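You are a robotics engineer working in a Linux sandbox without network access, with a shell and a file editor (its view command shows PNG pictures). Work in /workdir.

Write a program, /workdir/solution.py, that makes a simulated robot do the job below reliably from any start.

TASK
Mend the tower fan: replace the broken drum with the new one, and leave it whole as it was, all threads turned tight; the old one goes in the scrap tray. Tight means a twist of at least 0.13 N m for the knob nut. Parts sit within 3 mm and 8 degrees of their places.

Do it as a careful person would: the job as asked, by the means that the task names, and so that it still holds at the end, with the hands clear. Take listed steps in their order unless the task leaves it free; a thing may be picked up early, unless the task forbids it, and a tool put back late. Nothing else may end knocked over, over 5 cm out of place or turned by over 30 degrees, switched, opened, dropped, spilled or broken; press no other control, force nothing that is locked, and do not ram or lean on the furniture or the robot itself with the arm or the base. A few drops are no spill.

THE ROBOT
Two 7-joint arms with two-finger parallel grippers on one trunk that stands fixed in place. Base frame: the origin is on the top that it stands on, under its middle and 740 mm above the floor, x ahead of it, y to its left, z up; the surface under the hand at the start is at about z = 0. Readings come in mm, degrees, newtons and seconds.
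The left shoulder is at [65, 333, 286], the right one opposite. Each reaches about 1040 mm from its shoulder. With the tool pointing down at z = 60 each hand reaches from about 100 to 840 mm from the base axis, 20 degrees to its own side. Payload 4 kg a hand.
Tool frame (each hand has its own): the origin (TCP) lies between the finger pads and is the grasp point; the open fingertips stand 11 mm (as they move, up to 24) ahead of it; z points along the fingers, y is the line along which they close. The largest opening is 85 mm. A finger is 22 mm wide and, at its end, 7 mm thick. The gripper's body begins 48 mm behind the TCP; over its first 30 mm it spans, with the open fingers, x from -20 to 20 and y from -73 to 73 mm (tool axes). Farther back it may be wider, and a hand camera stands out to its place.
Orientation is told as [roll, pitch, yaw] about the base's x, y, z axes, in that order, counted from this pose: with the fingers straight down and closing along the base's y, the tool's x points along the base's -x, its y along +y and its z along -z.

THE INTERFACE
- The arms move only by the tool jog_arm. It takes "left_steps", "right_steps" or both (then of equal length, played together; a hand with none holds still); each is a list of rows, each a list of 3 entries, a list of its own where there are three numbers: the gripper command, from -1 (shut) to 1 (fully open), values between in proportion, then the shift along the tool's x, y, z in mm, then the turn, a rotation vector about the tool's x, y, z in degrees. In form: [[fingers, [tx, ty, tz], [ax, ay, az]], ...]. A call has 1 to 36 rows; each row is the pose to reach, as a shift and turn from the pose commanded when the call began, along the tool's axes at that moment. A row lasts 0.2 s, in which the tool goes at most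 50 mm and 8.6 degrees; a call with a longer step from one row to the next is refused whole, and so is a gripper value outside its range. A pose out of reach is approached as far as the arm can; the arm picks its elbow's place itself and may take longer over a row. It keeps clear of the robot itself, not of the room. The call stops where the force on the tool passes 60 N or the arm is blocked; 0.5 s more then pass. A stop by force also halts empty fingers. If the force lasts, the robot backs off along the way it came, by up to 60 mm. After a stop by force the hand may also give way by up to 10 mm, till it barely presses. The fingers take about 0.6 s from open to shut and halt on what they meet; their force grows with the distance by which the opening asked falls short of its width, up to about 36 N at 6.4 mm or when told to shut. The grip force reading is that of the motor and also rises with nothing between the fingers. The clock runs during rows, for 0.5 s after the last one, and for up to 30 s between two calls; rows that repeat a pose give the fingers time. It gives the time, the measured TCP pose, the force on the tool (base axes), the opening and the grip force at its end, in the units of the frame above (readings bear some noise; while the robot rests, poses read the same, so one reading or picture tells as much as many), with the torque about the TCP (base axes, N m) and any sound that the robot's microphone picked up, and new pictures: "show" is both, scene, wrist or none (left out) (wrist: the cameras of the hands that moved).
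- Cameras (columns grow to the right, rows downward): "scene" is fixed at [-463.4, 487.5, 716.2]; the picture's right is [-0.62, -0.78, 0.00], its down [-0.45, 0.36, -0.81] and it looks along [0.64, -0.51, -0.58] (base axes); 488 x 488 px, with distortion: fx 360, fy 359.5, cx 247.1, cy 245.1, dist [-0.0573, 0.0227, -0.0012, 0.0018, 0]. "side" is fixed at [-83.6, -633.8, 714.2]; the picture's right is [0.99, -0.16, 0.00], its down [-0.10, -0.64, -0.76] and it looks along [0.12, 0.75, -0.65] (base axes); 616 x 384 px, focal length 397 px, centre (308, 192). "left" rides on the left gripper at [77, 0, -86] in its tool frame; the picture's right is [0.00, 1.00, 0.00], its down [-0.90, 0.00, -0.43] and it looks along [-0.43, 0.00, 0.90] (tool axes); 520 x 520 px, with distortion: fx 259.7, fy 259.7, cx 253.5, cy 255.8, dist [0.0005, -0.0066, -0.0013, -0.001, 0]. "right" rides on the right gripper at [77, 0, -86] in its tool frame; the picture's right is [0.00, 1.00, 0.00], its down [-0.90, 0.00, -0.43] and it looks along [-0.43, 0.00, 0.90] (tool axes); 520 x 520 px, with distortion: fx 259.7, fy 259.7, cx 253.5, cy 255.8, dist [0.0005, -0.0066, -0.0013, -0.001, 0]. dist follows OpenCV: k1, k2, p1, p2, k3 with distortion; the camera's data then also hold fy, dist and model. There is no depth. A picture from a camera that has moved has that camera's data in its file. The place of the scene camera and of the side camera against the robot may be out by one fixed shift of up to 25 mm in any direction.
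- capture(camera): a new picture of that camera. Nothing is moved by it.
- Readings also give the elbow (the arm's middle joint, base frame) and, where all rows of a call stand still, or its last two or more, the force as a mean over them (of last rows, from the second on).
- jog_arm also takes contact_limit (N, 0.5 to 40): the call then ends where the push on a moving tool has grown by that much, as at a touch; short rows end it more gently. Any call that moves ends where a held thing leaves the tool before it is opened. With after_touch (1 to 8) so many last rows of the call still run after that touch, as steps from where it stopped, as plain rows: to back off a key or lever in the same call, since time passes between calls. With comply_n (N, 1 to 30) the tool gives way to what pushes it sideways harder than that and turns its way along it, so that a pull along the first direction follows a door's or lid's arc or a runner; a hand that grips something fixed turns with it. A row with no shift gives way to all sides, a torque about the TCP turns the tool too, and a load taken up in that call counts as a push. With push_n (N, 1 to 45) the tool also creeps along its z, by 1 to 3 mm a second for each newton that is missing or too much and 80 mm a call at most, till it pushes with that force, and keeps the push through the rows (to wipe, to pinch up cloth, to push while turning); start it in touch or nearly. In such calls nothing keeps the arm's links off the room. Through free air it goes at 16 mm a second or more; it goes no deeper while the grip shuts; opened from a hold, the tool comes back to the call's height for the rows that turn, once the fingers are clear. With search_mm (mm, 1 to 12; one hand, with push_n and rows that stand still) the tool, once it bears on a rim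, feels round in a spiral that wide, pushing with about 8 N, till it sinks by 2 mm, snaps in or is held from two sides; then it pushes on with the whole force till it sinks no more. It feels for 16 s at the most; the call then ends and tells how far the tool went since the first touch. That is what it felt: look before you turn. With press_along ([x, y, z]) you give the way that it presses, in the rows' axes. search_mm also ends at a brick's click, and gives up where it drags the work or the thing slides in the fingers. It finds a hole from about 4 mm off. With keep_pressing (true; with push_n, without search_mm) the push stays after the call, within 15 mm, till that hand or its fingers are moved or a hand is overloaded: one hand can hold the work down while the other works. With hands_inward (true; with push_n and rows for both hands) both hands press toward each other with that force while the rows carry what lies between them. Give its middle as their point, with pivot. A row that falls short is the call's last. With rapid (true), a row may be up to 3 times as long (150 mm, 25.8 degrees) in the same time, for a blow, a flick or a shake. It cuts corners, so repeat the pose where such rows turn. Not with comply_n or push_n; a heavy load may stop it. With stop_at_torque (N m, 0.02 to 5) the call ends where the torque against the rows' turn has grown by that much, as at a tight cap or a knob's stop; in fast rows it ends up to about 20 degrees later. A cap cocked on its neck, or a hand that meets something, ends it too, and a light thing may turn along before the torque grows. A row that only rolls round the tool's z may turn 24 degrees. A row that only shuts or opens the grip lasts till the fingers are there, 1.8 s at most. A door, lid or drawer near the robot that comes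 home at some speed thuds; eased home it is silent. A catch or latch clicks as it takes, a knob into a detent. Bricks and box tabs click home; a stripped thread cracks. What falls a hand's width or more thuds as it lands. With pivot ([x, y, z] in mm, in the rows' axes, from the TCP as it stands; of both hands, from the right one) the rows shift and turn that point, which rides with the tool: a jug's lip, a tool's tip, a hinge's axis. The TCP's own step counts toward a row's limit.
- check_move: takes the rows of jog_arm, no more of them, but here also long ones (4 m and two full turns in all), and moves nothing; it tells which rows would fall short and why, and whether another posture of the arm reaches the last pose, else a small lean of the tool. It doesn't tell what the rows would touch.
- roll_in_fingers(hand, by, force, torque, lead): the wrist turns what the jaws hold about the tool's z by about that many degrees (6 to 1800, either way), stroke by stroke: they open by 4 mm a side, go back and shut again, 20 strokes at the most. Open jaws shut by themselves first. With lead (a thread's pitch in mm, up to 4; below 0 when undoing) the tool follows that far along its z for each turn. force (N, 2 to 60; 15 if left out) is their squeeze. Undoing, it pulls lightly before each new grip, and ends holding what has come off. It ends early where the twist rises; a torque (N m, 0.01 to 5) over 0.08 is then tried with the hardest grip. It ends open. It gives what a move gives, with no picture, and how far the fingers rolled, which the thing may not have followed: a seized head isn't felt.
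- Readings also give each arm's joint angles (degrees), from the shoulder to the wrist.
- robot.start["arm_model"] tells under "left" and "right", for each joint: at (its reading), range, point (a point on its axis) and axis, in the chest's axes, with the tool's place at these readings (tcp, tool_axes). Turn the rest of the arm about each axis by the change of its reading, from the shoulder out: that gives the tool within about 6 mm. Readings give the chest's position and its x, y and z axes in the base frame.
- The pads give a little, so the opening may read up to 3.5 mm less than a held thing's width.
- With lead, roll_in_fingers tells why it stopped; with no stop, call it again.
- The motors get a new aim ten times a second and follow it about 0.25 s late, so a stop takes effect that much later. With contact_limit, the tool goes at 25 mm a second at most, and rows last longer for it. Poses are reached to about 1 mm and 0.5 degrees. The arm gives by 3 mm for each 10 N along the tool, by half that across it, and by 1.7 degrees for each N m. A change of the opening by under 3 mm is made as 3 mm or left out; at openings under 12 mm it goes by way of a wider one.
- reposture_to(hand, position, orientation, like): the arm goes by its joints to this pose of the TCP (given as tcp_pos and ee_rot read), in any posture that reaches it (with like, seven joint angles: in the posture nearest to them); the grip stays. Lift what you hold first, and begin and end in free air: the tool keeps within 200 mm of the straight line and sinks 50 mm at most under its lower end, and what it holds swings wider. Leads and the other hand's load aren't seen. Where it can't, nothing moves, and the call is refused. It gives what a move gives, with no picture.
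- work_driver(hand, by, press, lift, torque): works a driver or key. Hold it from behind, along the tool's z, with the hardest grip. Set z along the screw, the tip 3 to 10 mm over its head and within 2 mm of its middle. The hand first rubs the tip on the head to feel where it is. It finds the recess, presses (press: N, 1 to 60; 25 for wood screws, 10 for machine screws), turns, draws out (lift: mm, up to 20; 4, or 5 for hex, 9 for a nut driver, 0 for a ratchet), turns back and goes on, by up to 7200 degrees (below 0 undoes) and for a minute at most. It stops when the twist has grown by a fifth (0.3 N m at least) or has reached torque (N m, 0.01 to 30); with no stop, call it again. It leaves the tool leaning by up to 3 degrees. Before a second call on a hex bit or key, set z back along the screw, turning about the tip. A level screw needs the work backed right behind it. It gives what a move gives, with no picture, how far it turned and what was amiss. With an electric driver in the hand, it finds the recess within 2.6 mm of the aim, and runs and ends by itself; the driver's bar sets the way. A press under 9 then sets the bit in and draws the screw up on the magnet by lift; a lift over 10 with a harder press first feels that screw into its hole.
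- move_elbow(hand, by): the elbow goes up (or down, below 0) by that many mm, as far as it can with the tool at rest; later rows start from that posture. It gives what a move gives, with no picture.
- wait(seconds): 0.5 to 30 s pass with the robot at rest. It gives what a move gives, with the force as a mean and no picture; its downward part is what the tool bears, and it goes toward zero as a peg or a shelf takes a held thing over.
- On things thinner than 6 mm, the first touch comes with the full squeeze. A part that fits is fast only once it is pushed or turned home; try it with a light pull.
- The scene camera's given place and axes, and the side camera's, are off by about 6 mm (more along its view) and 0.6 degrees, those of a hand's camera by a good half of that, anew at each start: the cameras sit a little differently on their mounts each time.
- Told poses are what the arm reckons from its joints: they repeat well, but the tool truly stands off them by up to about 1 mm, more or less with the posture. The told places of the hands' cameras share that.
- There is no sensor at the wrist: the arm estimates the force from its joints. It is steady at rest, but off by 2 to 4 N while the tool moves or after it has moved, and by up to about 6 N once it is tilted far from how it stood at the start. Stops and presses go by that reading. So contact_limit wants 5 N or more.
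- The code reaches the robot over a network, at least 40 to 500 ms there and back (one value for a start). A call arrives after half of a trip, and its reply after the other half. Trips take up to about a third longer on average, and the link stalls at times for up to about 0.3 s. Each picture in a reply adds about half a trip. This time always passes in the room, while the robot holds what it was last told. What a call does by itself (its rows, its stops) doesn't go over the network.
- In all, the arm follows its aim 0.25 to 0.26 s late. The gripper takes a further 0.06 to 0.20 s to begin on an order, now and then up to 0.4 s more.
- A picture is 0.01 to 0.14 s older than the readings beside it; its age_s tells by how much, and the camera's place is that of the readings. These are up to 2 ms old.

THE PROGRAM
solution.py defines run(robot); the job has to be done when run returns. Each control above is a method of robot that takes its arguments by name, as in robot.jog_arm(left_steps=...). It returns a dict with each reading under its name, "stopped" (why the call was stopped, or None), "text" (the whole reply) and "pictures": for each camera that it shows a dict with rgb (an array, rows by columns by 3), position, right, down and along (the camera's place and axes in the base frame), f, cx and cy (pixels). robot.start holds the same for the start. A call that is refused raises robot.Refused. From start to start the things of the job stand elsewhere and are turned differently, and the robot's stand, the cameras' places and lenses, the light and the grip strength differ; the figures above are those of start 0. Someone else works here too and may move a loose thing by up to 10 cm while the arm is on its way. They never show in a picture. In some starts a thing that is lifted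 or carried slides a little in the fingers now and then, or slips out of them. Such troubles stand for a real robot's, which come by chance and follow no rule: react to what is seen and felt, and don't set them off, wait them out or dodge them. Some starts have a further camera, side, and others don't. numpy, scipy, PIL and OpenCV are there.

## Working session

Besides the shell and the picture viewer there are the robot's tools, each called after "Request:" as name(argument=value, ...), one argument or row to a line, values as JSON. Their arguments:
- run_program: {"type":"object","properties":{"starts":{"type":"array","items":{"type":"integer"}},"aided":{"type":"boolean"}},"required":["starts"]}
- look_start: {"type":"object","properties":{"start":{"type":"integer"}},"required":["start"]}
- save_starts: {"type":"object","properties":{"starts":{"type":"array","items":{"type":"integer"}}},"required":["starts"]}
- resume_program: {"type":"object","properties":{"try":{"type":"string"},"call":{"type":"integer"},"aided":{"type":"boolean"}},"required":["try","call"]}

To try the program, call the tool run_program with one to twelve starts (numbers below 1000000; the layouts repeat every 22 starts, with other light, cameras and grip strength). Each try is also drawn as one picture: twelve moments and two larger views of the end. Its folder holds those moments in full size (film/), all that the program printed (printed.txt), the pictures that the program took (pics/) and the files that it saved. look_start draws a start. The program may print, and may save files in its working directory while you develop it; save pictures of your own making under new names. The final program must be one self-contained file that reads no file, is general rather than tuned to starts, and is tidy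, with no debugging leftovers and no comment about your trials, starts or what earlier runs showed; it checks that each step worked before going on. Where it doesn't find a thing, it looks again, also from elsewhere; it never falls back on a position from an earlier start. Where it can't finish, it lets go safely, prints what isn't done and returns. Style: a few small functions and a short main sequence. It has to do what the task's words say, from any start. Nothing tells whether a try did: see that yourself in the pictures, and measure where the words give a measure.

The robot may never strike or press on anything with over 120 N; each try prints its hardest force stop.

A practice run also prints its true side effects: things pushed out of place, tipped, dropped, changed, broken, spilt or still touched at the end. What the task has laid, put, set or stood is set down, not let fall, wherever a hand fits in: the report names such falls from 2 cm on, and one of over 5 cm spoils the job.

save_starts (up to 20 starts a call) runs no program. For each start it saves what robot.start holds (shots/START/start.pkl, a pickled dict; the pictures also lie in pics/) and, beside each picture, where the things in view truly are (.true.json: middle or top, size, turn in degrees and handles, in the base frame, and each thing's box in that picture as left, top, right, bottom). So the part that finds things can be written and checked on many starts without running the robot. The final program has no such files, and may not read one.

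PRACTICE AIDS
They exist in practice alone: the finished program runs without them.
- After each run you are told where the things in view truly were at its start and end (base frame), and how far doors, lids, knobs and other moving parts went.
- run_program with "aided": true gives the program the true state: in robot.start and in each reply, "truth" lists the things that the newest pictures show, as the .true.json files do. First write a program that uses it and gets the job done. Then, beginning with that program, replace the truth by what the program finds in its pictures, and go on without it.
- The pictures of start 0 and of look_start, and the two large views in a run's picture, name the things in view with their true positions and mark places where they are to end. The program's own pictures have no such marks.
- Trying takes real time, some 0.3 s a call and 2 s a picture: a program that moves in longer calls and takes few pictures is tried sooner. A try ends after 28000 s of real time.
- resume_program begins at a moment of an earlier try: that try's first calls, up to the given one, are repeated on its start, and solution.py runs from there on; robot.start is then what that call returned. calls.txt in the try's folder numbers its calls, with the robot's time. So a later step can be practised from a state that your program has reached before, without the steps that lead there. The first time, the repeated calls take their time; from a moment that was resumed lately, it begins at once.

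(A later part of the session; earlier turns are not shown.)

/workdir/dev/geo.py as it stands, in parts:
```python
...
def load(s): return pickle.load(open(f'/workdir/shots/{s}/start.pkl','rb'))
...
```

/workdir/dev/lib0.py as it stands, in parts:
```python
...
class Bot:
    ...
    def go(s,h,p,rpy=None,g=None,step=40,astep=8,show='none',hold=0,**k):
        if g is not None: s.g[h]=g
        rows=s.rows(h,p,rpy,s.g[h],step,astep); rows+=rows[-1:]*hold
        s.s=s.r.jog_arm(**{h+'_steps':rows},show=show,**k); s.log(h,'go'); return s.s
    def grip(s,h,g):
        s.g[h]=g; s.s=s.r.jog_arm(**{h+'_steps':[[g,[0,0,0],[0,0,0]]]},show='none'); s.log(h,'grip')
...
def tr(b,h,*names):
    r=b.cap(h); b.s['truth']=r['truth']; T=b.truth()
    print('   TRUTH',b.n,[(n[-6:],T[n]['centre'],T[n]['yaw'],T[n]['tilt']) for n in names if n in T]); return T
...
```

View /tmp/b.png

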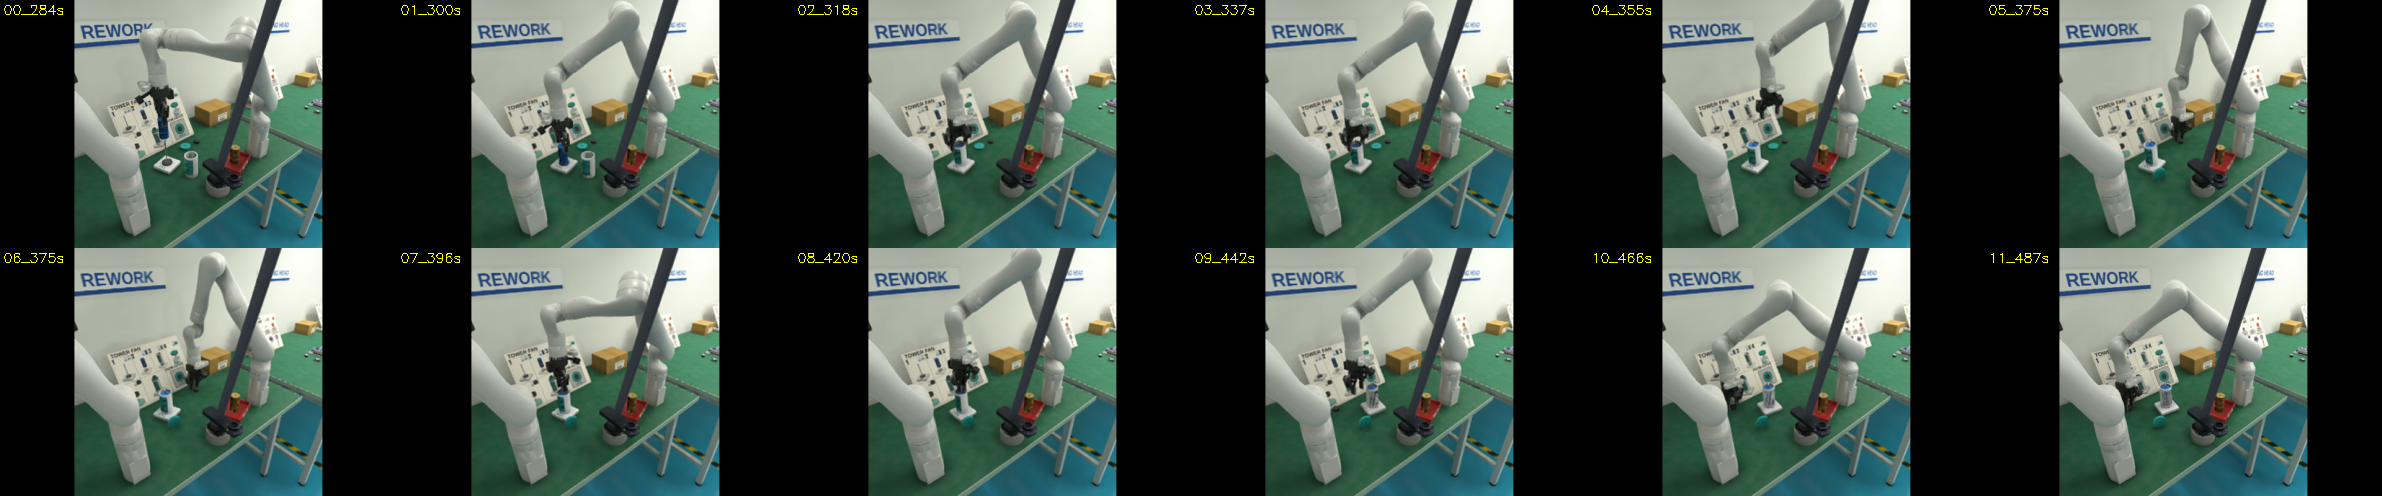

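```bash
cd /workdir; cat > dev/e9.py <<'E'
def run(robot):
    b=Bot(robot); h='right'
    def rel(by,st,tag,**k):
        n=int(max(1,np.ceil(abs(by)/st)))
        rows=[[b.g[h],[0,0,0],[0,0,-by*i/n]] for i in range(1,n+1)]
        b.s=r=robot.jog_arm(right_steps=rows,show='none',**k); print(tag,r['time'],'yaw',r['right_ee_rot'][2],'z',r['right_tcp_pos'][2],'Fz',r['right_force'][2],'Tz',r['right_wrist_torque'][2],r['right_width'],(r['stopped'] or '')[:60],[l for l in r['text'].split('\n') if 'heard' in l])
    b.go('left',[380,420,400],[0,0,0])
    c=[254,89]
    b.go(h,c+[250],[0,0,-120],g=0.1)
    b.go(h,c+[165],[0,0,-120],step=30); b.go(h,c+[165],[0,0,-120])
    b.grip(h,-1)
    rel(0,1,'push',push_n=10)
    for i in range(6): rel(4,2,'undo')
    tr(b,h,'knob nut','tower fan foot')
    rel(100,10,'undo')
    for i in range(3): rel(-4,2,'free')
    rel(-150,10,'fast',push_n=10,stop_at_torque=0.2); tr(b,h,'knob nut','tower fan foot','top plate')
    rel(60,10,'undo')
    for i in range(3):
        rel(-90,4,'slow',push_n=10,stop_at_torque=0.2); tr(b,h,'knob nut','tower fan foot')
        if i==0: rel(40,10,'undo')
    rel(40,10,'undo'); rel(-10,3,'on')
    for i in range(22):
        rel(-4,2,'on')
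        if i%7==6: tr(b,h,'knob nut','tower fan foot')
E
cat dev/lib0.py dev/e9.py > solution.py
```

```text
(no output)
```

Request:
run_program(
  starts=[1],
  aided=true,
)

```text
start 1: the program ran to its end; ended at 71 s after 54 calls; force stops 0; side effects: tw knob is still touched; picture: runs/012_start1/film.png
truly, at the start (base frame, mm): tower fan foot middle [254.0, 89.0, 74.0], turned -174.0 degrees; drum middle [217.0, -101.0, 45.0], turned -71.0 degrees; louvre sleeve middle [254.0, 89.0, 75.0], turned -174.0 degrees; top plate middle [254.0, 89.0, 131.0], turned -174.0 degrees; knob nut middle [254.0, 89.0, 147.0], turned -174.0 degrees; broken drum middle [254.0, 89.0, 76.0], turned -174.0 degrees; scrap tray top [74.0, -174.0, 4.0], turned -70.0 degrees; tower fan leaflet middle [487.0, 24.0, 133.0], turned -84.0 degrees; scrap tray middle [74.0, -174.0, 14.0], turned -70.0 degrees
truly, at the end (base frame, mm): tower fan foot middle [254.0, 89.0, 74.0], turned 142.0 degrees; drum middle [217.0, -101.0, 45.0], turned -71.0 degrees; louvre sleeve middle [254.0, 89.0, 75.0], turned 142.0 degrees; top plate middle [254.0, 90.0, 132.0], turned 141.0 degrees; knob nut middle [254.0, 90.0, 147.0], turned 122.0 degrees; broken drum middle [254.0, 89.0, 76.0], turned 142.0 degrees; scrap tray top [74.0, -174.0, 4.0], turned -70.0 degrees; tower fan leaflet middle [487.0, 24.0, 133.0], turned -84.0 degrees; scrap tray middle [74.0, -174.0, 14.0], turned -70.0 degrees
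.18 31.2 stopped in row 13 (right hand): the torque grew by the amoun []
   TRUTH 2 [('ob nut', [254.0, 89.0, 147.0], 177.0, 0), ('n foot', [254.0, 89.0, 74.0], -173.0, 0), (' plate', [254.0, 89.0, 131.0], -173.0, 0)]
undo 30.6 yaw -67.1 z 164.7 Fz 2.2 Tz 0.07 31.2  []
slow 34.4 yaw -106.6 z 164.7 Fz -1.5 Tz -0.08 31.2 stopped in row 11 (right hand): the torque grew by the amoun []
   TRUTH 3 [('ob nut', [254.0, 90.0, 147.0], -163.0, 0), ('n foot', [254.0, 90.0, 74.0], -165.0, 0)]
undo 36.1 yaw -66.4 z 164.7 Fz 1.6 Tz -0.01 31.2  []
slow 39.2 yaw -95.8 z 164.7 Fz 0.3 Tz 0.07 31.2 stopped in row 8 (right hand): the torque grew by the amount []
   TRUTH 4 [('ob nut', [254.0, 90.0, 147.0], -152.0, 0), ('n foot', [254.0, 90.0, 74.0], -165.0, 0)]
slow 42.2 yaw -125.5 z 164.5 Fz 1.6 Tz -0.07 31.2 stopped in row 9 (right hand): the torque grew by the amount []
   TRUTH 5 [('ob nut', [254.0, 90.0, 147.0], 178.0, 0), ('n foot', [254.0, 90.0, 74.0], -165.0, 0)]
undo 44.0 yaw -85.5 z 164.3 Fz 0.6 Tz 0.05 31.5  []
on 45.4 yaw -95.1 z 164.2 Fz -0.1 Tz 0.18 31.5  []
on 46.5 yaw -99.0 z 164.3 Fz 0.4 Tz 0.21 31.5  []
on 47.6 yaw -102.9 z 164.2 Fz 0.1 Tz 0.25 31.5  []
on 48.7 yaw -106.9 z 164.2 Fz 0.3 Tz 0.33 31.5  []
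on 49.8 yaw -111.3 z 164.2 Fz -1.0 Tz 0.17 31.2  []
on 50.9 yaw -114.9 z 164.3 Fz -0.3 Tz 0.19 31.2  []
on 52.0 yaw -119.0 z 164.3 Fz -0.4 Tz 0.27 31.2  []
on 53.0 yaw -123.1 z 164.3 Fz -1.1 Tz 0.25 31.2  []
   TRUTH 6 [('ob nut', [254.0, 90.0, 147.0], -179.0, 0), ('n foot', [254.0, 90.0, 74.0], -160.0, 0)]
on 54.4 yaw -127.4 z 164.2 Fz -2.4 Tz 0.01 31.2  []
on 55.5 yaw -131.6 z 164.6 Fz -1.1 Tz 0.2 31.2  []
on 56.6 yaw -135.2 z 164.9 Fz 0.7 Tz 0.12 31.2  []
on 57.7 yaw -139.3 z 164.5 Fz -1.1 Tz 0.0 31.2  []
on 59.0 yaw -143.5 z 164.6 Fz 0.2 Tz 0.18 31.2  []
on 60.0 yaw -147.2 z 164.8 Fz -0.9 Tz 0.16 31.5  []
on 61.1 yaw -151.4 z 164.7 Fz -0.5 Tz 0.1 31.5  []
   TRUTH 7 [('ob nut', [254.0, 91.0, 148.0], 153.0, 1), ('n foot', [254.0, 92.0, 75.0], 173.0, 1)]
on 62.5 yaw -155.4 z 164.6 Fz -1.8 Tz 0.02 31.5  []
on 63.5 yaw -159.4 z 164.1 Fz -0.9 Tz 0.11 31.5  []
on 64.6 yaw -163.0 z 164.0 Fz -1.4 Tz 0.17 31.5  []
on 65.8 yaw -167.6 z 164.2 Fz 0.5 Tz -0.06 31.5  []
on 66.9 yaw -171.5 z 164.2 Fz 2.2 Tz 0.04 31.5  []
on 68.0 yaw -175.3 z 164.0 Fz 1.2 Tz 0.04 31.5  []
on 69.1 yaw -179.2 z 164.2 Fz -1.9 Tz 0.0 31.5  []
   TRUTH 8 [('ob nut', [254.0, 91.0, 147.0], 126.0, 0), ('n foot', [254.0, 92.0, 74.0], 146.0, 0)]
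on 70.6 yaw 176.4 z 164.2 Fz -0.2 Tz -0.08 31.5  []
```

```bash
cd /workdir; cat $(ls -d runs/* | tail -1)/printed.txt | grep -v '^grip\|^go' | cut -c1-220
```

```text
push 10.7 yaw -120.2 z 165.2 Fz 7.4 Tz 0.03 31.5  []
undo 11.8 yaw -116.4 z 165.1 Fz 7.0 Tz -0.09 31.5  []
undo 12.8 yaw -112.7 z 165.1 Fz 9.5 Tz -0.07 31.5  []
undo 13.9 yaw -108.4 z 165.0 Fz 9.2 Tz 0.03 31.5  []
undo 15.0 yaw -104.5 z 165.0 Fz 9.5 Tz 0.0 31.5  []
undo 16.1 yaw -100.4 z 165.0 Fz 9.4 Tz -0.03 31.5  []
undo 17.2 yaw -96.5 z 165.0 Fz 8.5 Tz -0.14 31.5  []
   TRUTH 1 [('ob nut', [254.0, 90.0, 147.0], -152.0, 0), ('n foot', [254.0, 90.0, 74.0], -174.0, 0)]
undo 20.1 yaw 3.6 z 165.1 Fz 9.1 Tz 0.03 31.2  []
free 21.3 yaw -0.1 z 165.1 Fz 9.5 Tz 0.08 31.2  []
free 22.4 yaw -4.2 z 165.1 Fz 9.5 Tz 0.09 31.2  []
free 23.4 yaw -8.1 z 165.1 Fz 8.7 Tz 0.05 31.2  []
fast 28.5 yaw -127.6 z 164.8 Fz 1.0 Tz -0.18 31.2 stopped in row 13 (right hand): the torque grew by the amoun []
   TRUTH 2 [('ob nut', [254.0, 89.0, 147.0], 177.0, 0), ('n foot', [254.0, 89.0, 74.0], -173.0, 0), (' plate', [254.0, 89.0, 131.0], -173.0, 0)]
undo 30.6 yaw -67.1 z 164.7 Fz 2.2 Tz 0.07 31.2  []
slow 34.4 yaw -106.6 z 164.7 Fz -1.5 Tz -0.08 31.2 stopped in row 11 (right hand): the torque grew by the amoun []
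   TRUTH 3 [('ob nut', [254.0, 90.0, 147.0], -163.0, 0), ('n foot', [254.0, 90.0, 74.0], -165.0, 0)]
undo 36.1 yaw -66.4 z 164.7 Fz 1.6 Tz -0.01 31.2  []
slow 39.2 yaw -95.8 z 164.7 Fz 0.3 Tz 0.07 31.2 stopped in row 8 (right hand): the torque grew by the amount []
   TRUTH 4 [('ob nut', [254.0, 90.0, 147.0], -152.0, 0), ('n foot', [254.0, 90.0, 74.0], -165.0, 0)]
slow 42.2 yaw -125.5 z 164.5 Fz 1.6 Tz -0.07 31.2 stopped in row 9 (right hand): the torque grew by the amount []
   TRUTH 5 [('ob nut', [254.0, 90.0, 147.0], 178.0, 0), ('n foot', [254.0, 90.0, 74.0], -165.0, 0)]
undo 44.0 yaw -85.5 z 164.3 Fz 0.6 Tz 0.05 31.5  []
on 45.4 yaw -95.1 z 164.2 Fz -0.1 Tz 0.18 31.5  []
on 46.5 yaw -99.0 z 164.3 Fz 0.4 Tz 0.21 31.5  []
on 47.6 yaw -102.9 z 164.2 Fz 0.1 Tz 0.25 31.5  []
on 48.7 yaw -106.9 z 164.2 Fz 0.3 Tz 0.33 31.5  []
on 49.8 yaw -111.3 z 164.2 Fz -1.0 Tz 0.17 31.2  []
on 50.9 yaw -114.9 z 164.3 Fz -0.3 Tz 0.19 31.2  []
on 52.0 yaw -119.0 z 164.3 Fz -0.4 Tz 0.27 31.2  []
on 53.0 yaw -123.1 z 164.3 Fz -1.1 Tz 0.25 31.2  []
   TRUTH 6 [('ob nut', [254.0, 90.0, 147.0], -179.0, 0), ('n foot', [254.0, 90.0, 74.0], -160.0, 0)]
on 54.4 yaw -127.4 z 164.2 Fz -2.4 Tz 0.01 31.2  []
on 55.5 yaw -131.6 z 164.6 Fz -1.1 Tz 0.2 31.2  []
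on 56.6 yaw -135.2 z 164.9 Fz 0.7 Tz 0.12 31.2  []
on 57.7 yaw -139.3 z 164.5 Fz -1.1 Tz 0.0 31.2  []
on 59.0 yaw -143.5 z 164.6 Fz 0.2 Tz 0.18 31.2  []
on 60.0 yaw -147.2 z 164.8 Fz -0.9 Tz 0.16 31.5  []
on 61.1 yaw -151.4 z 164.7 Fz -0.5 Tz 0.1 31.5  []
   TRUTH 7 [('ob nut', [254.0, 91.0, 148.0], 153.0, 1), ('n foot', [254.0, 92.0, 75.0], 173.0, 1)]
on 62.5 yaw -155.4 z 164.6 Fz -1.8 Tz 0.02 31.5  []
on 63.5 yaw -159.4 z 164.1 Fz -0.9 Tz 0.11 31.5  []
on 64.6 yaw -163.0 z 164.0 Fz -1.4 Tz 0.17 31.5  []
on 65.8 yaw -167.6 z 164.2 Fz 0.5 Tz -0.06 31.5  []
on 66.9 yaw -171.5 z 164.2 Fz 2.2 Tz 0.04 31.5  []
on 68.0 yaw -175.3 z 164.0 Fz 1.2 Tz 0.04 31.5  []
on 69.1 yaw -179.2 z 164.2 Fz -1.9 Tz 0.0 31.5  []
   TRUTH 8 [('ob nut', [254.0, 91.0, 147.0], 126.0, 0), ('n foot', [254.0, 92.0, 74.0], 146.0, 0)]
on 70.6 yaw 176.4 z 164.2 Fz -0.2 Tz -0.08 31.5  []
```

```bash
cd /workdir; sed -n 4,7p runs/012_start1/calls.txt; cat > dev/e10.py <<'E'
def run(robot):
    b=Bot(robot); h='right'; b.g[h]=-1
    def rel(by,st,tag,**k):
        n=int(max(1,np.ceil(abs(by)/st)))
        rows=[[b.g[h],[0,0,0],[0,0,-by*i/n]] for i in range(1,n+1)]
        b.s=r=robot.jog_arm(right_steps=rows,show='none',**k); print(tag,r['time'],'yaw',r['right_ee_rot'][2],'z',r['right_tcp_pos'][2],'F',r['right_force'],'T',r['right_wrist_torque'],r['right_width'],(r['stopped'] or '')[:60],[l for l in r['text'].split('\n') if 'heard' in l])
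    rel(0,1,'push',push_n=20)
    rel(40,8,'undo')
    for i in range(24):
        rel(-5,2.5,'on')
        if i>=8 and i%3==2: tr(b,h,'knob nut','tower fan foot')
E
cat dev/lib0.py dev/e10.py > solution.py
```

```text
4 8.3 s jog_arm
5 9.9 s jog_arm
6 10.7 s jog_arm
7 11.8 s jog_arm
```

Request:
resume_program(
  try="runs/012_start1",
  call=5,
  aided=true,
)

```text
start 1: the program ran to its end; ended at 41 s after 32 calls; force stops 0; side effects: tw top is still touched; tw knob is still touched; picture: runs/013_start1/film.png
truly, at the start (base frame, mm): tower fan foot middle [254.0, 89.0, 74.0], turned -174.0 degrees; drum middle [217.0, -101.0, 45.0], turned -71.0 degrees; louvre sleeve middle [254.0, 89.0, 75.0], turned -174.0 degrees; top plate middle [254.0, 89.0, 131.0], turned -174.0 degrees; knob nut middle [254.0, 89.0, 147.0], turned -174.0 degrees; broken drum middle [254.0, 89.0, 76.0], turned -174.0 degrees; scrap tray top [74.0, -174.0, 4.0], turned -70.0 degrees; tower fan leaflet middle [487.0, 24.0, 133.0], turned -84.0 degrees; scrap tray middle [74.0, -174.0, 14.0], turned -70.0 degrees
truly, at the end (base frame, mm): tower fan foot middle [254.0, 89.0, 74.0], turned -176.0 degrees; drum middle [217.0, -101.0, 45.0], turned -71.0 degrees; louvre sleeve middle [254.0, 89.0, 75.0], turned -176.0 degrees; top plate middle [254.0, 89.0, 131.0], turned -177.0 degrees; knob nut middle [254.0, 89.0, 147.0], turned 151.0 degrees; broken drum middle [254.0, 89.0, 76.0], turned -176.0 degrees; scrap tray top [74.0, -174.0, 4.0], turned -70.0 degrees; tower fan leaflet middle [487.0, 24.0, 133.0], turned -84.0 degrees; scrap tray middle [74.0, -174.0, 14.0], turned -70.0 degrees
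F [-1.3, -1.2, 11.9] T [-0.22, 0.39, -0.01] 31.5  []
on 13.5 yaw -85.1 z 165.0 F [-1.5, -1.2, 10.3] T [-0.08, 0.37, 0.15] 31.5  []
on 14.6 yaw -89.9 z 164.9 F [-1.9, -1.8, 11.2] T [-0.14, 0.23, -0.06] 31.5  []
on 15.8 yaw -94.9 z 164.9 F [-1.4, -1.3, 10.4] T [-0.18, 0.49, -0.02] 31.5  []
on 16.9 yaw -100.0 z 164.8 F [-0.6, -0.6, 10.7] T [-0.27, 0.67, -0.13] 31.5  []
on 18.0 yaw -104.9 z 164.7 F [-1.9, -1.3, 11.4] T [-0.26, 0.47, 0.0] 31.5  []
on 19.1 yaw -110.0 z 164.7 F [-1.7, -0.5, 10.0] T [-0.37, 0.4, 0.08] 31.5  []
on 20.2 yaw -114.9 z 164.7 F [-1.3, -0.3, 10.6] T [-0.23, 0.17, 0.16] 31.5  []
on 21.3 yaw -119.9 z 164.7 F [-1.6, 0.0, 10.2] T [-0.26, 0.17, 0.22] 31.5  []
on 22.6 yaw -125.1 z 164.6 F [-0.1, 0.2, 11.3] T [-0.26, 0.17, 0.28] 31.5  []
   TRUTH 1 [('ob nut', [254.0, 90.0, 147.0], -180.0, 0), ('n foot', [254.0, 90.0, 74.0], -174.0, 0)]
on 23.9 yaw -129.7 z 164.6 F [-0.8, -1.3, 9.4] T [-0.04, 0.36, 0.23] 31.5  []
on 25.0 yaw -134.6 z 164.6 F [1.3, -0.9, 9.7] T [-0.06, 0.21, 0.16] 31.5  []
on 26.1 yaw -139.7 z 164.5 F [1.8, -0.6, 10.4] T [0.01, 0.4, 0.37] 31.5  []
   TRUTH 2 [('ob nut', [254.0, 90.0, 147.0], 167.0, 0), ('n foot', [254.0, 90.0, 74.0], -174.0, 0)]
on 27.4 yaw -144.6 z 164.3 F [-0.1, -1.9, 9.8] T [0.21, 0.11, 0.51] 31.5  []
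on 28.5 yaw -149.5 z 163.5 F [1.4, -1.6, 10.0] T [0.08, 0.34, 0.31] 32.0  []
on 29.6 yaw -154.8 z 163.2 F [1.1, -0.9, 7.1] T [0.18, 0.23, 0.33] 32.0  []
   TRUTH 3 [('ob nut', [254.0, 90.0, 147.0], 163.0, 0), ('n foot', [254.0, 90.0, 74.0], -175.0, 0)]
on 30.9 yaw -159.8 z 162.8 F [0.9, 1.0, 8.7] T [-0.14, 0.34, 0.07] 31.5  []
on 32.0 yaw -164.5 z 162.4 F [2.0, 0.0, 5.4] T [0.1, 0.46, 0.43] 31.5  []
on 33.0 yaw -169.3 z 162.3 F [1.3, 0.8, 5.7] T [-0.14, 0.1, 0.36] 31.5  []
   TRUTH 4 [('ob nut', [254.0, 90.0, 147.0], 161.0, 0), ('n foot', [254.0, 90.0, 74.0], -175.0, 0)]
on 34.4 yaw -174.5 z 162.0 F [0.8, 2.3, 4.6] T [-0.22, 0.24, 0.31] 32.0  []
on 35.5 yaw -179.8 z 161.8 F [1.9, 1.2, 5.1] T [-0.16, 0.3, 0.43] 32.0  []
on 36.7 yaw 175.6 z 161.9 F [2.1, 0.4, 5.7] T [-0.16, 0.31, 0.39] 32.0  []
   TRUTH 5 [('ob nut', [254.0, 90.0, 147.0], 157.0, 0), ('n foot', [254.0, 90.0, 74.0], -175.0, 0)]
on 38.0 yaw 170.2 z 161.9 F [2.7, -0.4, 4.9] T [-0.16, 0.34, 0.33] 31.5  []
on 39.1 yaw 165.5 z 161.8 F [1.5, -1.4, 6.1] T [-0.02, 0.26, 0.64] 31.2  []
on 40.2 yaw 160.7 z 161.6 F [0.8, -1.9, 4.6] T [0.04, 0.21, 0.54] 31.5  []
   TRUTH 6 [('ob nut', [254.0, 89.0, 147.0], 151.0, 0), ('n foot', [254.0, 89.0, 74.0], -176.0, 0)]
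```

```bash
cd /workdir; cat $(ls -d runs/* | tail -1)/printed.txt | grep -v '^grip\|^go' | head -14| cut -c1-220
```

```text
push 10.7 yaw -120.2 z 165.1 F [-0.1, -2.8, 9.3] T [0.04, 0.54, 0.02] 31.5  []
undo 12.4 yaw -80.5 z 165.1 F [-1.3, -1.2, 11.9] T [-0.22, 0.39, -0.01] 31.5  []
on 13.5 yaw -85.1 z 165.0 F [-1.5, -1.2, 10.3] T [-0.08, 0.37, 0.15] 31.5  []
on 14.6 yaw -89.9 z 164.9 F [-1.9, -1.8, 11.2] T [-0.14, 0.23, -0.06] 31.5  []
on 15.8 yaw -94.9 z 164.9 F [-1.4, -1.3, 10.4] T [-0.18, 0.49, -0.02] 31.5  []
on 16.9 yaw -100.0 z 164.8 F [-0.6, -0.6, 10.7] T [-0.27, 0.67, -0.13] 31.5  []
on 18.0 yaw -104.9 z 164.7 F [-1.9, -1.3, 11.4] T [-0.26, 0.47, 0.0] 31.5  []
on 19.1 yaw -110.0 z 164.7 F [-1.7, -0.5, 10.0] T [-0.37, 0.4, 0.08] 31.5  []
on 20.2 yaw -114.9 z 164.7 F [-1.3, -0.3, 10.6] T [-0.23, 0.17, 0.16] 31.5  []
on 21.3 yaw -119.9 z 164.7 F [-1.6, 0.0, 10.2] T [-0.26, 0.17, 0.22] 31.5  []
on 22.6 yaw -125.1 z 164.6 F [-0.1, 0.2, 11.3] T [-0.26, 0.17, 0.28] 31.5  []
   TRUTH 1 [('ob nut', [254.0, 90.0, 147.0], -180.0, 0), ('n foot', [254.0, 90.0, 74.0], -174.0, 0)]
on 23.9 yaw -129.7 z 164.6 F [-0.8, -1.3, 9.4] T [-0.04, 0.36, 0.23] 31.5  []
on 25.0 yaw -134.6 z 164.6 F [1.3, -0.9, 9.7] T [-0.06, 0.21, 0.16] 31.5  []
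```

```bash
cd /workdir; ls; cat dev/lib0.py; cat dev/geo.py; cat dev/mont.py; cat dev/caps.py; ls runs; cat tab.py
```

```text
dev
pics
runs
shots
solution.py
start0
tab.py
import numpy as np, cv2, pickle, json
from scipy.spatial.transform import Rotation as Rot
R0=np.diag([-1.,1.,-1.])
def ori(rpy): return Rot.from_euler('xyz',rpy,degrees=True).as_matrix()@R0
class Bot:
    def __init__(s,robot):
        s.r=robot; s.s=robot.start; s.g={h:(1.0 if s.s[h+'_width']>84 else -1.0) for h in('left','right')}; s.n=0
    def pose(s,h): return np.array(s.s[h+'_tcp_pos']),ori(s.s[h+'_ee_rot'])
    def log(s,h,tag=''):
        r=s.s; print(tag,'t',r['time'],r[h+'_tcp_pos'],r[h+'_ee_rot'],'F',r[h+'_force'],'T',r[h+'_wrist_torque'],'w',r[h+'_width'],r[h+'_gripper_force'],'q',r[h+'_joint angles'],'STOP '+r['stopped'][:70] if r['stopped'] else '')
        ex=[l for l in r['text'].split('\n') if not l.startswith(('left_','right_','time','chest','left joints','right joints','stopped'))]
        if ex: print('     ',ex)
    def rows(s,h,p,rpy,g,step=40,astep=8):
        p0,Ra=s.pose(h); R=Ra if rpy is None else ori(rpy)
        d=Ra.T@(np.array(p)-p0); a=Rot.from_matrix(Ra.T@R).as_rotvec(degrees=True)
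        n=int(max(1,np.ceil(np.linalg.norm(d)/step),np.ceil(np.linalg.norm(a)/astep)))
        return [[g,(d*i/n).tolist(),(a*i/n).tolist()] for i in range(1,n+1)]
    def go(s,h,p,rpy=None,g=None,step=40,astep=8,show='none',hold=0,**k):
        if g is not None: s.g[h]=g
        rows=s.rows(h,p,rpy,s.g[h],step,astep); rows+=rows[-1:]*hold
        s.s=s.r.jog_arm(**{h+'_steps':rows},show=show,**k); s.log(h,'go'); return s.s
    def grip(s,h,g):
        s.g[h]=g; s.s=s.r.jog_arm(**{h+'_steps':[[g,[0,0,0],[0,0,0]]]},show='none'); s.log(h,'grip')
    def cap(s,c,tag=''):
        r=s.r.capture(camera=c); s.n+=1
        pickle.dump(r,open(f'cap{s.n:02d}_{c}{tag}.pkl','wb')); return r
    def truth(s): return {t['name']:t for t in s.s['truth']}
def tr(b,h,*names):
    r=b.cap(h); b.s['truth']=r['truth']; T=b.truth()
    print('   TRUTH',b.n,[(n[-6:],T[n]['centre'],T[n]['yaw'],T[n]['tilt']) for n in names if n in T]); return T
def spin(b,h,by,dz,g,st=10,**k):
    n=int(np.ceil(abs(by)/st))
    rows=[[g,[0,0,-dz*i/n],[0,0,-by*i/n]] for i in range(1,n+1)]
    b.s=b.r.jog_arm(**{h+'_steps':rows},show='none',**k); b.log(h,'spin')
import numpy as np,cv2,pickle,json
from scipy.spatial.transform import Rotation as Rot
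def load(s): return pickle.load(open(f'/workdir/shots/{s}/start.pkl','rb'))
def truth(s):
    T={}
    for c in ('scene','side','left','right'):
        try:
            for t in json.load(open(f'/workdir/shots/{s}/pics/000_{c}.true.json'))['things']: T[t['name']]=t
        except FileNotFoundError: pass
    return T
def proj(p,X):
    X=np.asarray(X,float); R=np.array([p['right'],p['down'],p['along']]); Y=(X-p['position'])@R.T
    x,y=Y[...,0]/Y[...,2],Y[...,1]/Y[...,2]; k1,k2,p1,p2,k3=p.get('dist',np.zeros(5)); r=x*x+y*y; g=1+k1*r+k2*r*r
    return np.stack([p['f']*(x*g+2*p1*x*y+p2*(r+2*x*x))+p['cx'],p.get('fy',p['f'])*(y*g+p1*(r+2*y*y)+2*p2*x*y)+p['cy']],-1),Y[...,2]
def ortho(p,z=0,ext=(-600,800,-1000,1000),res=4):
    xs=np.arange(ext[1],ext[0],-res); ys=np.arange(ext[3],ext[2],-res)
    X=np.stack([*np.meshgrid(xs,ys,indexing='ij'),np.full((len(xs),len(ys)),z)],-1)
    uv,d=proj(p,X); R=np.array([p['right'],p['down'],p['along']]); Y=(X-p['position'])@R.T
    uv[(d<=0)|(np.hypot(Y[...,0],Y[...,1])>1.5*d)]=-10
    return cv2.remap(p['rgb'],uv[...,0].astype('f4'),uv[...,1].astype('f4'),cv2.INTER_LINEAR)
import sys,cv2,numpy as np
# usage: mont.py out cols scale x0,y0,x1,y1|- files...
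out,cols,sc,crop=sys.argv[1],int(sys.argv[2]),float(sys.argv[3]),sys.argv[4]
ims=[]
for f in sys.argv[5:]:
    im=cv2.imread(f)
    if crop!='-':
        a=list(map(int,crop.split(','))); im=im[a[1]:a[3],a[0]:a[2]]
    im=cv2.resize(im,None,fx=sc,fy=sc,interpolation=cv2.INTER_CUBIC if sc>=1 else cv2.INTER_AREA)
    cv2.putText(im,f.split('/')[-1][:-4][-22:],(3,14),0,0.45,(0,255,255),1); ims.append(im)
H=max(i.shape[0] for i in ims);W=max(i.shape[1] for i in ims)
ims=[np.pad(i,((0,H-i.shape[0]),(0,W-i.shape[1]),(0,0))) for i in ims]
while len(ims)%cols: ims.append(ims[0]*0)
cv2.imwrite(out,np.vstack([np.hstack(ims[i:i+cols]) for i in range(0,len(ims),cols)]))
import sys,pickle,glob,cv2,os
d=sys.argv[1]; os.makedirs(d+'/c',exist_ok=True)
for f in sorted(glob.glob(d+'/cap*.pkl')):
    r=pickle.load(open(f,'rb'))
    for c,p in r['pictures'].items(): cv2.imwrite(d+'/c/'+os.path.basename(f)[3:-4]+'.png',p['rgb'][...,::-1])
003_start1
004_start1
005_start1
006_start1
007_start1
008_start1
009_start1
010_start1
011_start1
012_start1
013_start1
import json,pickle,sys
for s in range(22):
    d=pickle.load(open(f'shots/{s}/start.pkl','rb'))
    T={}
    for c in d['pictures']:
        for t in json.load(open(f'shots/{s}/pics/000_{c}.true.json'))['things']:
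            T[t['name']]=t
    print('==',s,list(d['pictures']),d['left_tcp_pos'],d['left_ee_rot'],d['right_tcp_pos'],d['right_ee_rot'],d['chest position'],d['pictures']['scene']['position'])
    for n,t in T.items():
        print('   ',n,t.get('centre',t.get('top')),t['size'],t['yaw'],t.get('foot_top_z'))
```

```bash
cd /workdir; ls shots/1 shots/1/pics; cat shots/1/pics/000_scene.true.json; python3 -c "
import pickle
d=pickle.load(open('shots/1/start.pkl','rb'))
for k,v in d.items():
    if k=='pictures':
        for c,p in v.items(): print(c,{a:(b if a!='rgb' else b.shape) for a,b in p.items()})
    else: print(k,v)
"
```

```text
shots/1:
pics
start.pkl

shots/1/pics:
000_left.json
000_left.png
000_left.true.json
000_right.json
000_right.png
000_right.true.json
000_scene.json
000_scene.png
000_scene.true.json
000_side.json
000_side.png
000_side.true.json
{"time_s": 0.0, "things": [{"name": "tower fan foot", "centre": [254.0, 89.0, 74.0], "size": [96.0, 96.0, 148.0], "yaw": -174.0, "tilt": 0, "foot_top_z": [0.0, 148.0], "box": [156, 310, 210, 344]}, {"name": "drum", "centre": [217.0, -101.0, 45.0], "size": [42.0, 42.0, 90.0], "yaw": -71.0, "tilt": 0, "foot_top_z": [0.0, 90.0], "box": [245, 272, 261, 311]}, {"name": "louvre sleeve", "centre": [254.0, 89.0, 75.0], "size": [58.0, 58.0, 106.0], "yaw": -174.0, "tilt": 0, "foot_top_z": [22.0, 128.0], "box": [166, 285, 195, 329]}, {"name": "top plate", "centre": [254.0, 89.0, 131.0], "size": [58.0, 58.0, 14.0], "yaw": -174.0, "tilt": 0, "foot_top_z": [124.0, 138.0], "box": [165, 274, 192, 291]}, {"name": "knob nut", "centre": [254.0, 89.0, 147.0], "size": [32.0, 32.0, 17.0], "yaw": -174.0, "tilt": 0, "foot_top_z": [138.0, 155.0], "box": [170, 270, 186, 284]}, {"name": "broken drum", "centre": [254.0, 89.0, 76.0], "size": [42.0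, 42.0, 90.0], "yaw": -174.0, "tilt": 0, "foot_top_z": [31.0, 121.0]}, {"name": "scrap tray", "top": [74.0, -174.0, 4.0], "size": [138.0, 108.0], "yaw": -70.0}, {"name": "tower fan leaflet", "centre": [487.0, 24.0, 133.0], "size": [420.0, 193.0, 265.0], "yaw": -84.0, "tilt": 0, "foot_top_z": [0.0, 265.0], "box": [63, 172, 236, 317]}, {"name": "scrap tray", "centre": [74.0, -174.0, 14.0], "size": [150.0, 120.0, 28.0], "yaw": -70.0, "tilt": 0, "foot_top_z": [0.0, 28.0], "box": [296, 291, 346, 345]}]}stopped None
text time: 0.0
left_tcp_pos: [378.7, 261.5, 347.9]
left_ee_rot: [0.0, 0.0, 0.0]
left_force: [0.0, 0.0, 0.0]
left_wrist_torque: [0.0, 0.0, 0.0]
left_width: 85.2
left_gripper_force: 0.0
left_joint angles: [-55.3, 21.6, -91.4, 95.4, 21.7, 85.6, 142.0]
left_elbow: [134.9, 459.0, 678.7]
right_tcp_pos: [368.3, -75.6, 326.6]
right_ee_rot: [0.0, 0.0, 0.0]
right_force: [0.0, 0.0, 0.0]
right_wrist_torque: [0.0, 0.0, 0.0]
right_width: 85.2
right_gripper_force: 0.0
right_joint angles: [28.5, 13.2, -13.9, 88.1, 3.2, 79.0, 137.3]
right_elbow: [145.9, -289.8, 695.9]
chest position: [-0.1, 0.1, 286.0]
chest axes: [[1.0, -0.0004, 0.0], [0.0004, 1.0, 0.0], [0.0, 0.0, 1.0]]
time 0.0
left_tcp_pos [378.7, 261.5, 347.9]
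left_ee_rot [0.0, 0.0, 0.0]
left_force [0.0, 0.0, 0.0]
left_wrist_torque [0.0, 0.0, 0.0]
left_width 85.2
left_gripper_force 0.0
left_joint angles [-55.3, 21.6, -91.4, 95.4, 21.7, 85.6, 142.0]
left_elbow [134.9, 459.0, 678.7]
right_tcp_pos [368.3, -75.6, 326.6]
right_ee_rot [0.0, 0.0, 0.0]
right_force [0.0, 0.0, 0.0]
right_wrist_torque [0.0, 0.0, 0.0]
right_width 85.2
right_gripper_force 0.0
right_joint angles [28.5, 13.2, -13.9, 88.1, 3.2, 79.0, 137.3]
right_elbow [145.9, -289.8, 695.9]
chest position [-0.1, 0.1, 286.0]
chest axes [[1.0, -0.0004, 0.0], [0.0004, 1.0, 0.0], [0.0, 0.0, 1.0]]
scene {'position': array([-433.1,  443. ,  619.6]), 'right': array([-0.6327, -0.7744,  0.    ]), 'down': array([-0.3631,  0.2967, -0.8832]), 'along': array([ 0.684 , -0.5589, -0.4689]), 'f': 397.7, 'cx': 247.1, 'cy': 245.1, 'fy': 397.1, 'dist': array([-0.0573,  0.0227, -0.0012,  0.0018,  0.    ]), 'model': 'radial', 'age_s': 0.07, 'rgb': (488, 488, 3)}
right {'position': array([292. , -75.2, 412.5]), 'right': array([-1.0e-04,  1.0e+00,  3.3e-03]), 'down': array([ 0.9026, -0.0014,  0.4305]), 'along': array([ 0.4305,  0.0031, -0.9026]), 'f': 259.7, 'cx': 253.5, 'cy': 255.8, 'fy': 259.7, 'dist': array([ 0.0005, -0.0066, -0.0013, -0.001 ,  0.    ]), 'model': 'radial', 'age_s': 0.025, 'rgb': (520, 520, 3)}
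left {'position': array([302.4, 261.5, 432.2]), 'right': array([-3.0e-04,  1.0e+00,  3.8e-03]), 'down': array([ 0.9024, -0.0014,  0.431 ]), 'along': array([ 0.431 ,  0.0035, -0.9024]), 'f': 259.7, 'cx': 253.5, 'cy': 255.8, 'fy': 259.7, 'dist': array([ 0.0005, -0.0066, -0.0013, -0.001 ,  0.    ]), 'model': 'radial', 'age_s': 0.03, 'rgb': (520, 520, 3)}
side {'position': array([ 453.4, -616. ,  616.6]), 'right': array([0.9033, 0.4291, 0.    ]), 'down': array([ 0.2431, -0.5118, -0.824 ]), 'along': array([-0.3536,  0.7443, -0.5666]), 'f': 523.0, 'cx': 308.0, 'cy': 192.0, 'age_s': 0.069, 'rgb': (384, 616, 3)}
arm_model {'left': {'at': [-55.27, 21.65, -91.41, 95.35, 21.73, 85.56, 141.98], 'range': [[-175.0, 175.0], [-126.0, 126.0], [-175.0, 175.0], [2.0, 145.0], [-175.0, 175.0], [-117.0, 117.0], [-175.0, 175.0]], 'point': [[60.0, 330.0, -128.3], [55.6, 333.1, 0.0], [94.6, 400.5, 195.6], [135.3, 459.5, 393.5], [295.5, 326.7, 379.6], [378.6, 261.5, 371.4], [378.5, 261.5, 204.0]], 'axis': [[0.0, 0.0, -1.0], [-0.8218, 0.5697, 0.0], [0.2102, 0.3032, 0.9295], [0.5496, 0.7497, -0.3688], [0.7855, -0.614, -0.0777], [0.6159, 0.7878, 0.0004], [0.0001, 0.0005, -1.0]], 'slides': [False, False, False, False, False, False, False], 'tcp': [378.5, 261.5, 61.9], 'tool_axes': [[-1.0, -0.0001, -0.0001], [-0.0001, 1.0, 0.0005], [0.0001, 0.0005, -1.0]]}, 'right': {'at': [28.5, 13.24, -13.88, 88.14, 3.2, 79.01, 137.35], 'range': [[-175.0, 175.0], [-126.0, 126.0], [-175.0, 175.0], [2.0, 145.0], [-175.0, 175.0], [-117.0, 117.0], [-175.0, 175.0]], 'point': [[60.0, -330.0, -128.3], [62.6, -334.7, 0.0], [107.9, -317.3, 204.8], [146.0, -289.6, 410.0], [292.3, -146.3, 370.6], [368.6, -75.7, 350.4], [368.5, -75.6, 182.9]], 'axis': [[0.0, 0.0, 1.0], [-0.4771, 0.8788, 0.0], [-0.2013, -0.1093, -0.9734], [-0.6685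, 0.7417, 0.055], [-0.7221, -0.665, 0.1907], [-0.6774, 0.7356, 0.0001], [0.0002, 0.0, 1.0]], 'slides': [False, False, False, False, False, False, False], 'tcp': [368.5, -75.6, 40.9], 'tool_axes': [[-1.0, 0.0002, 0.0002], [0.0002, 1.0, 0.0], [-0.0002, 0.0, -1.0]]}}
```

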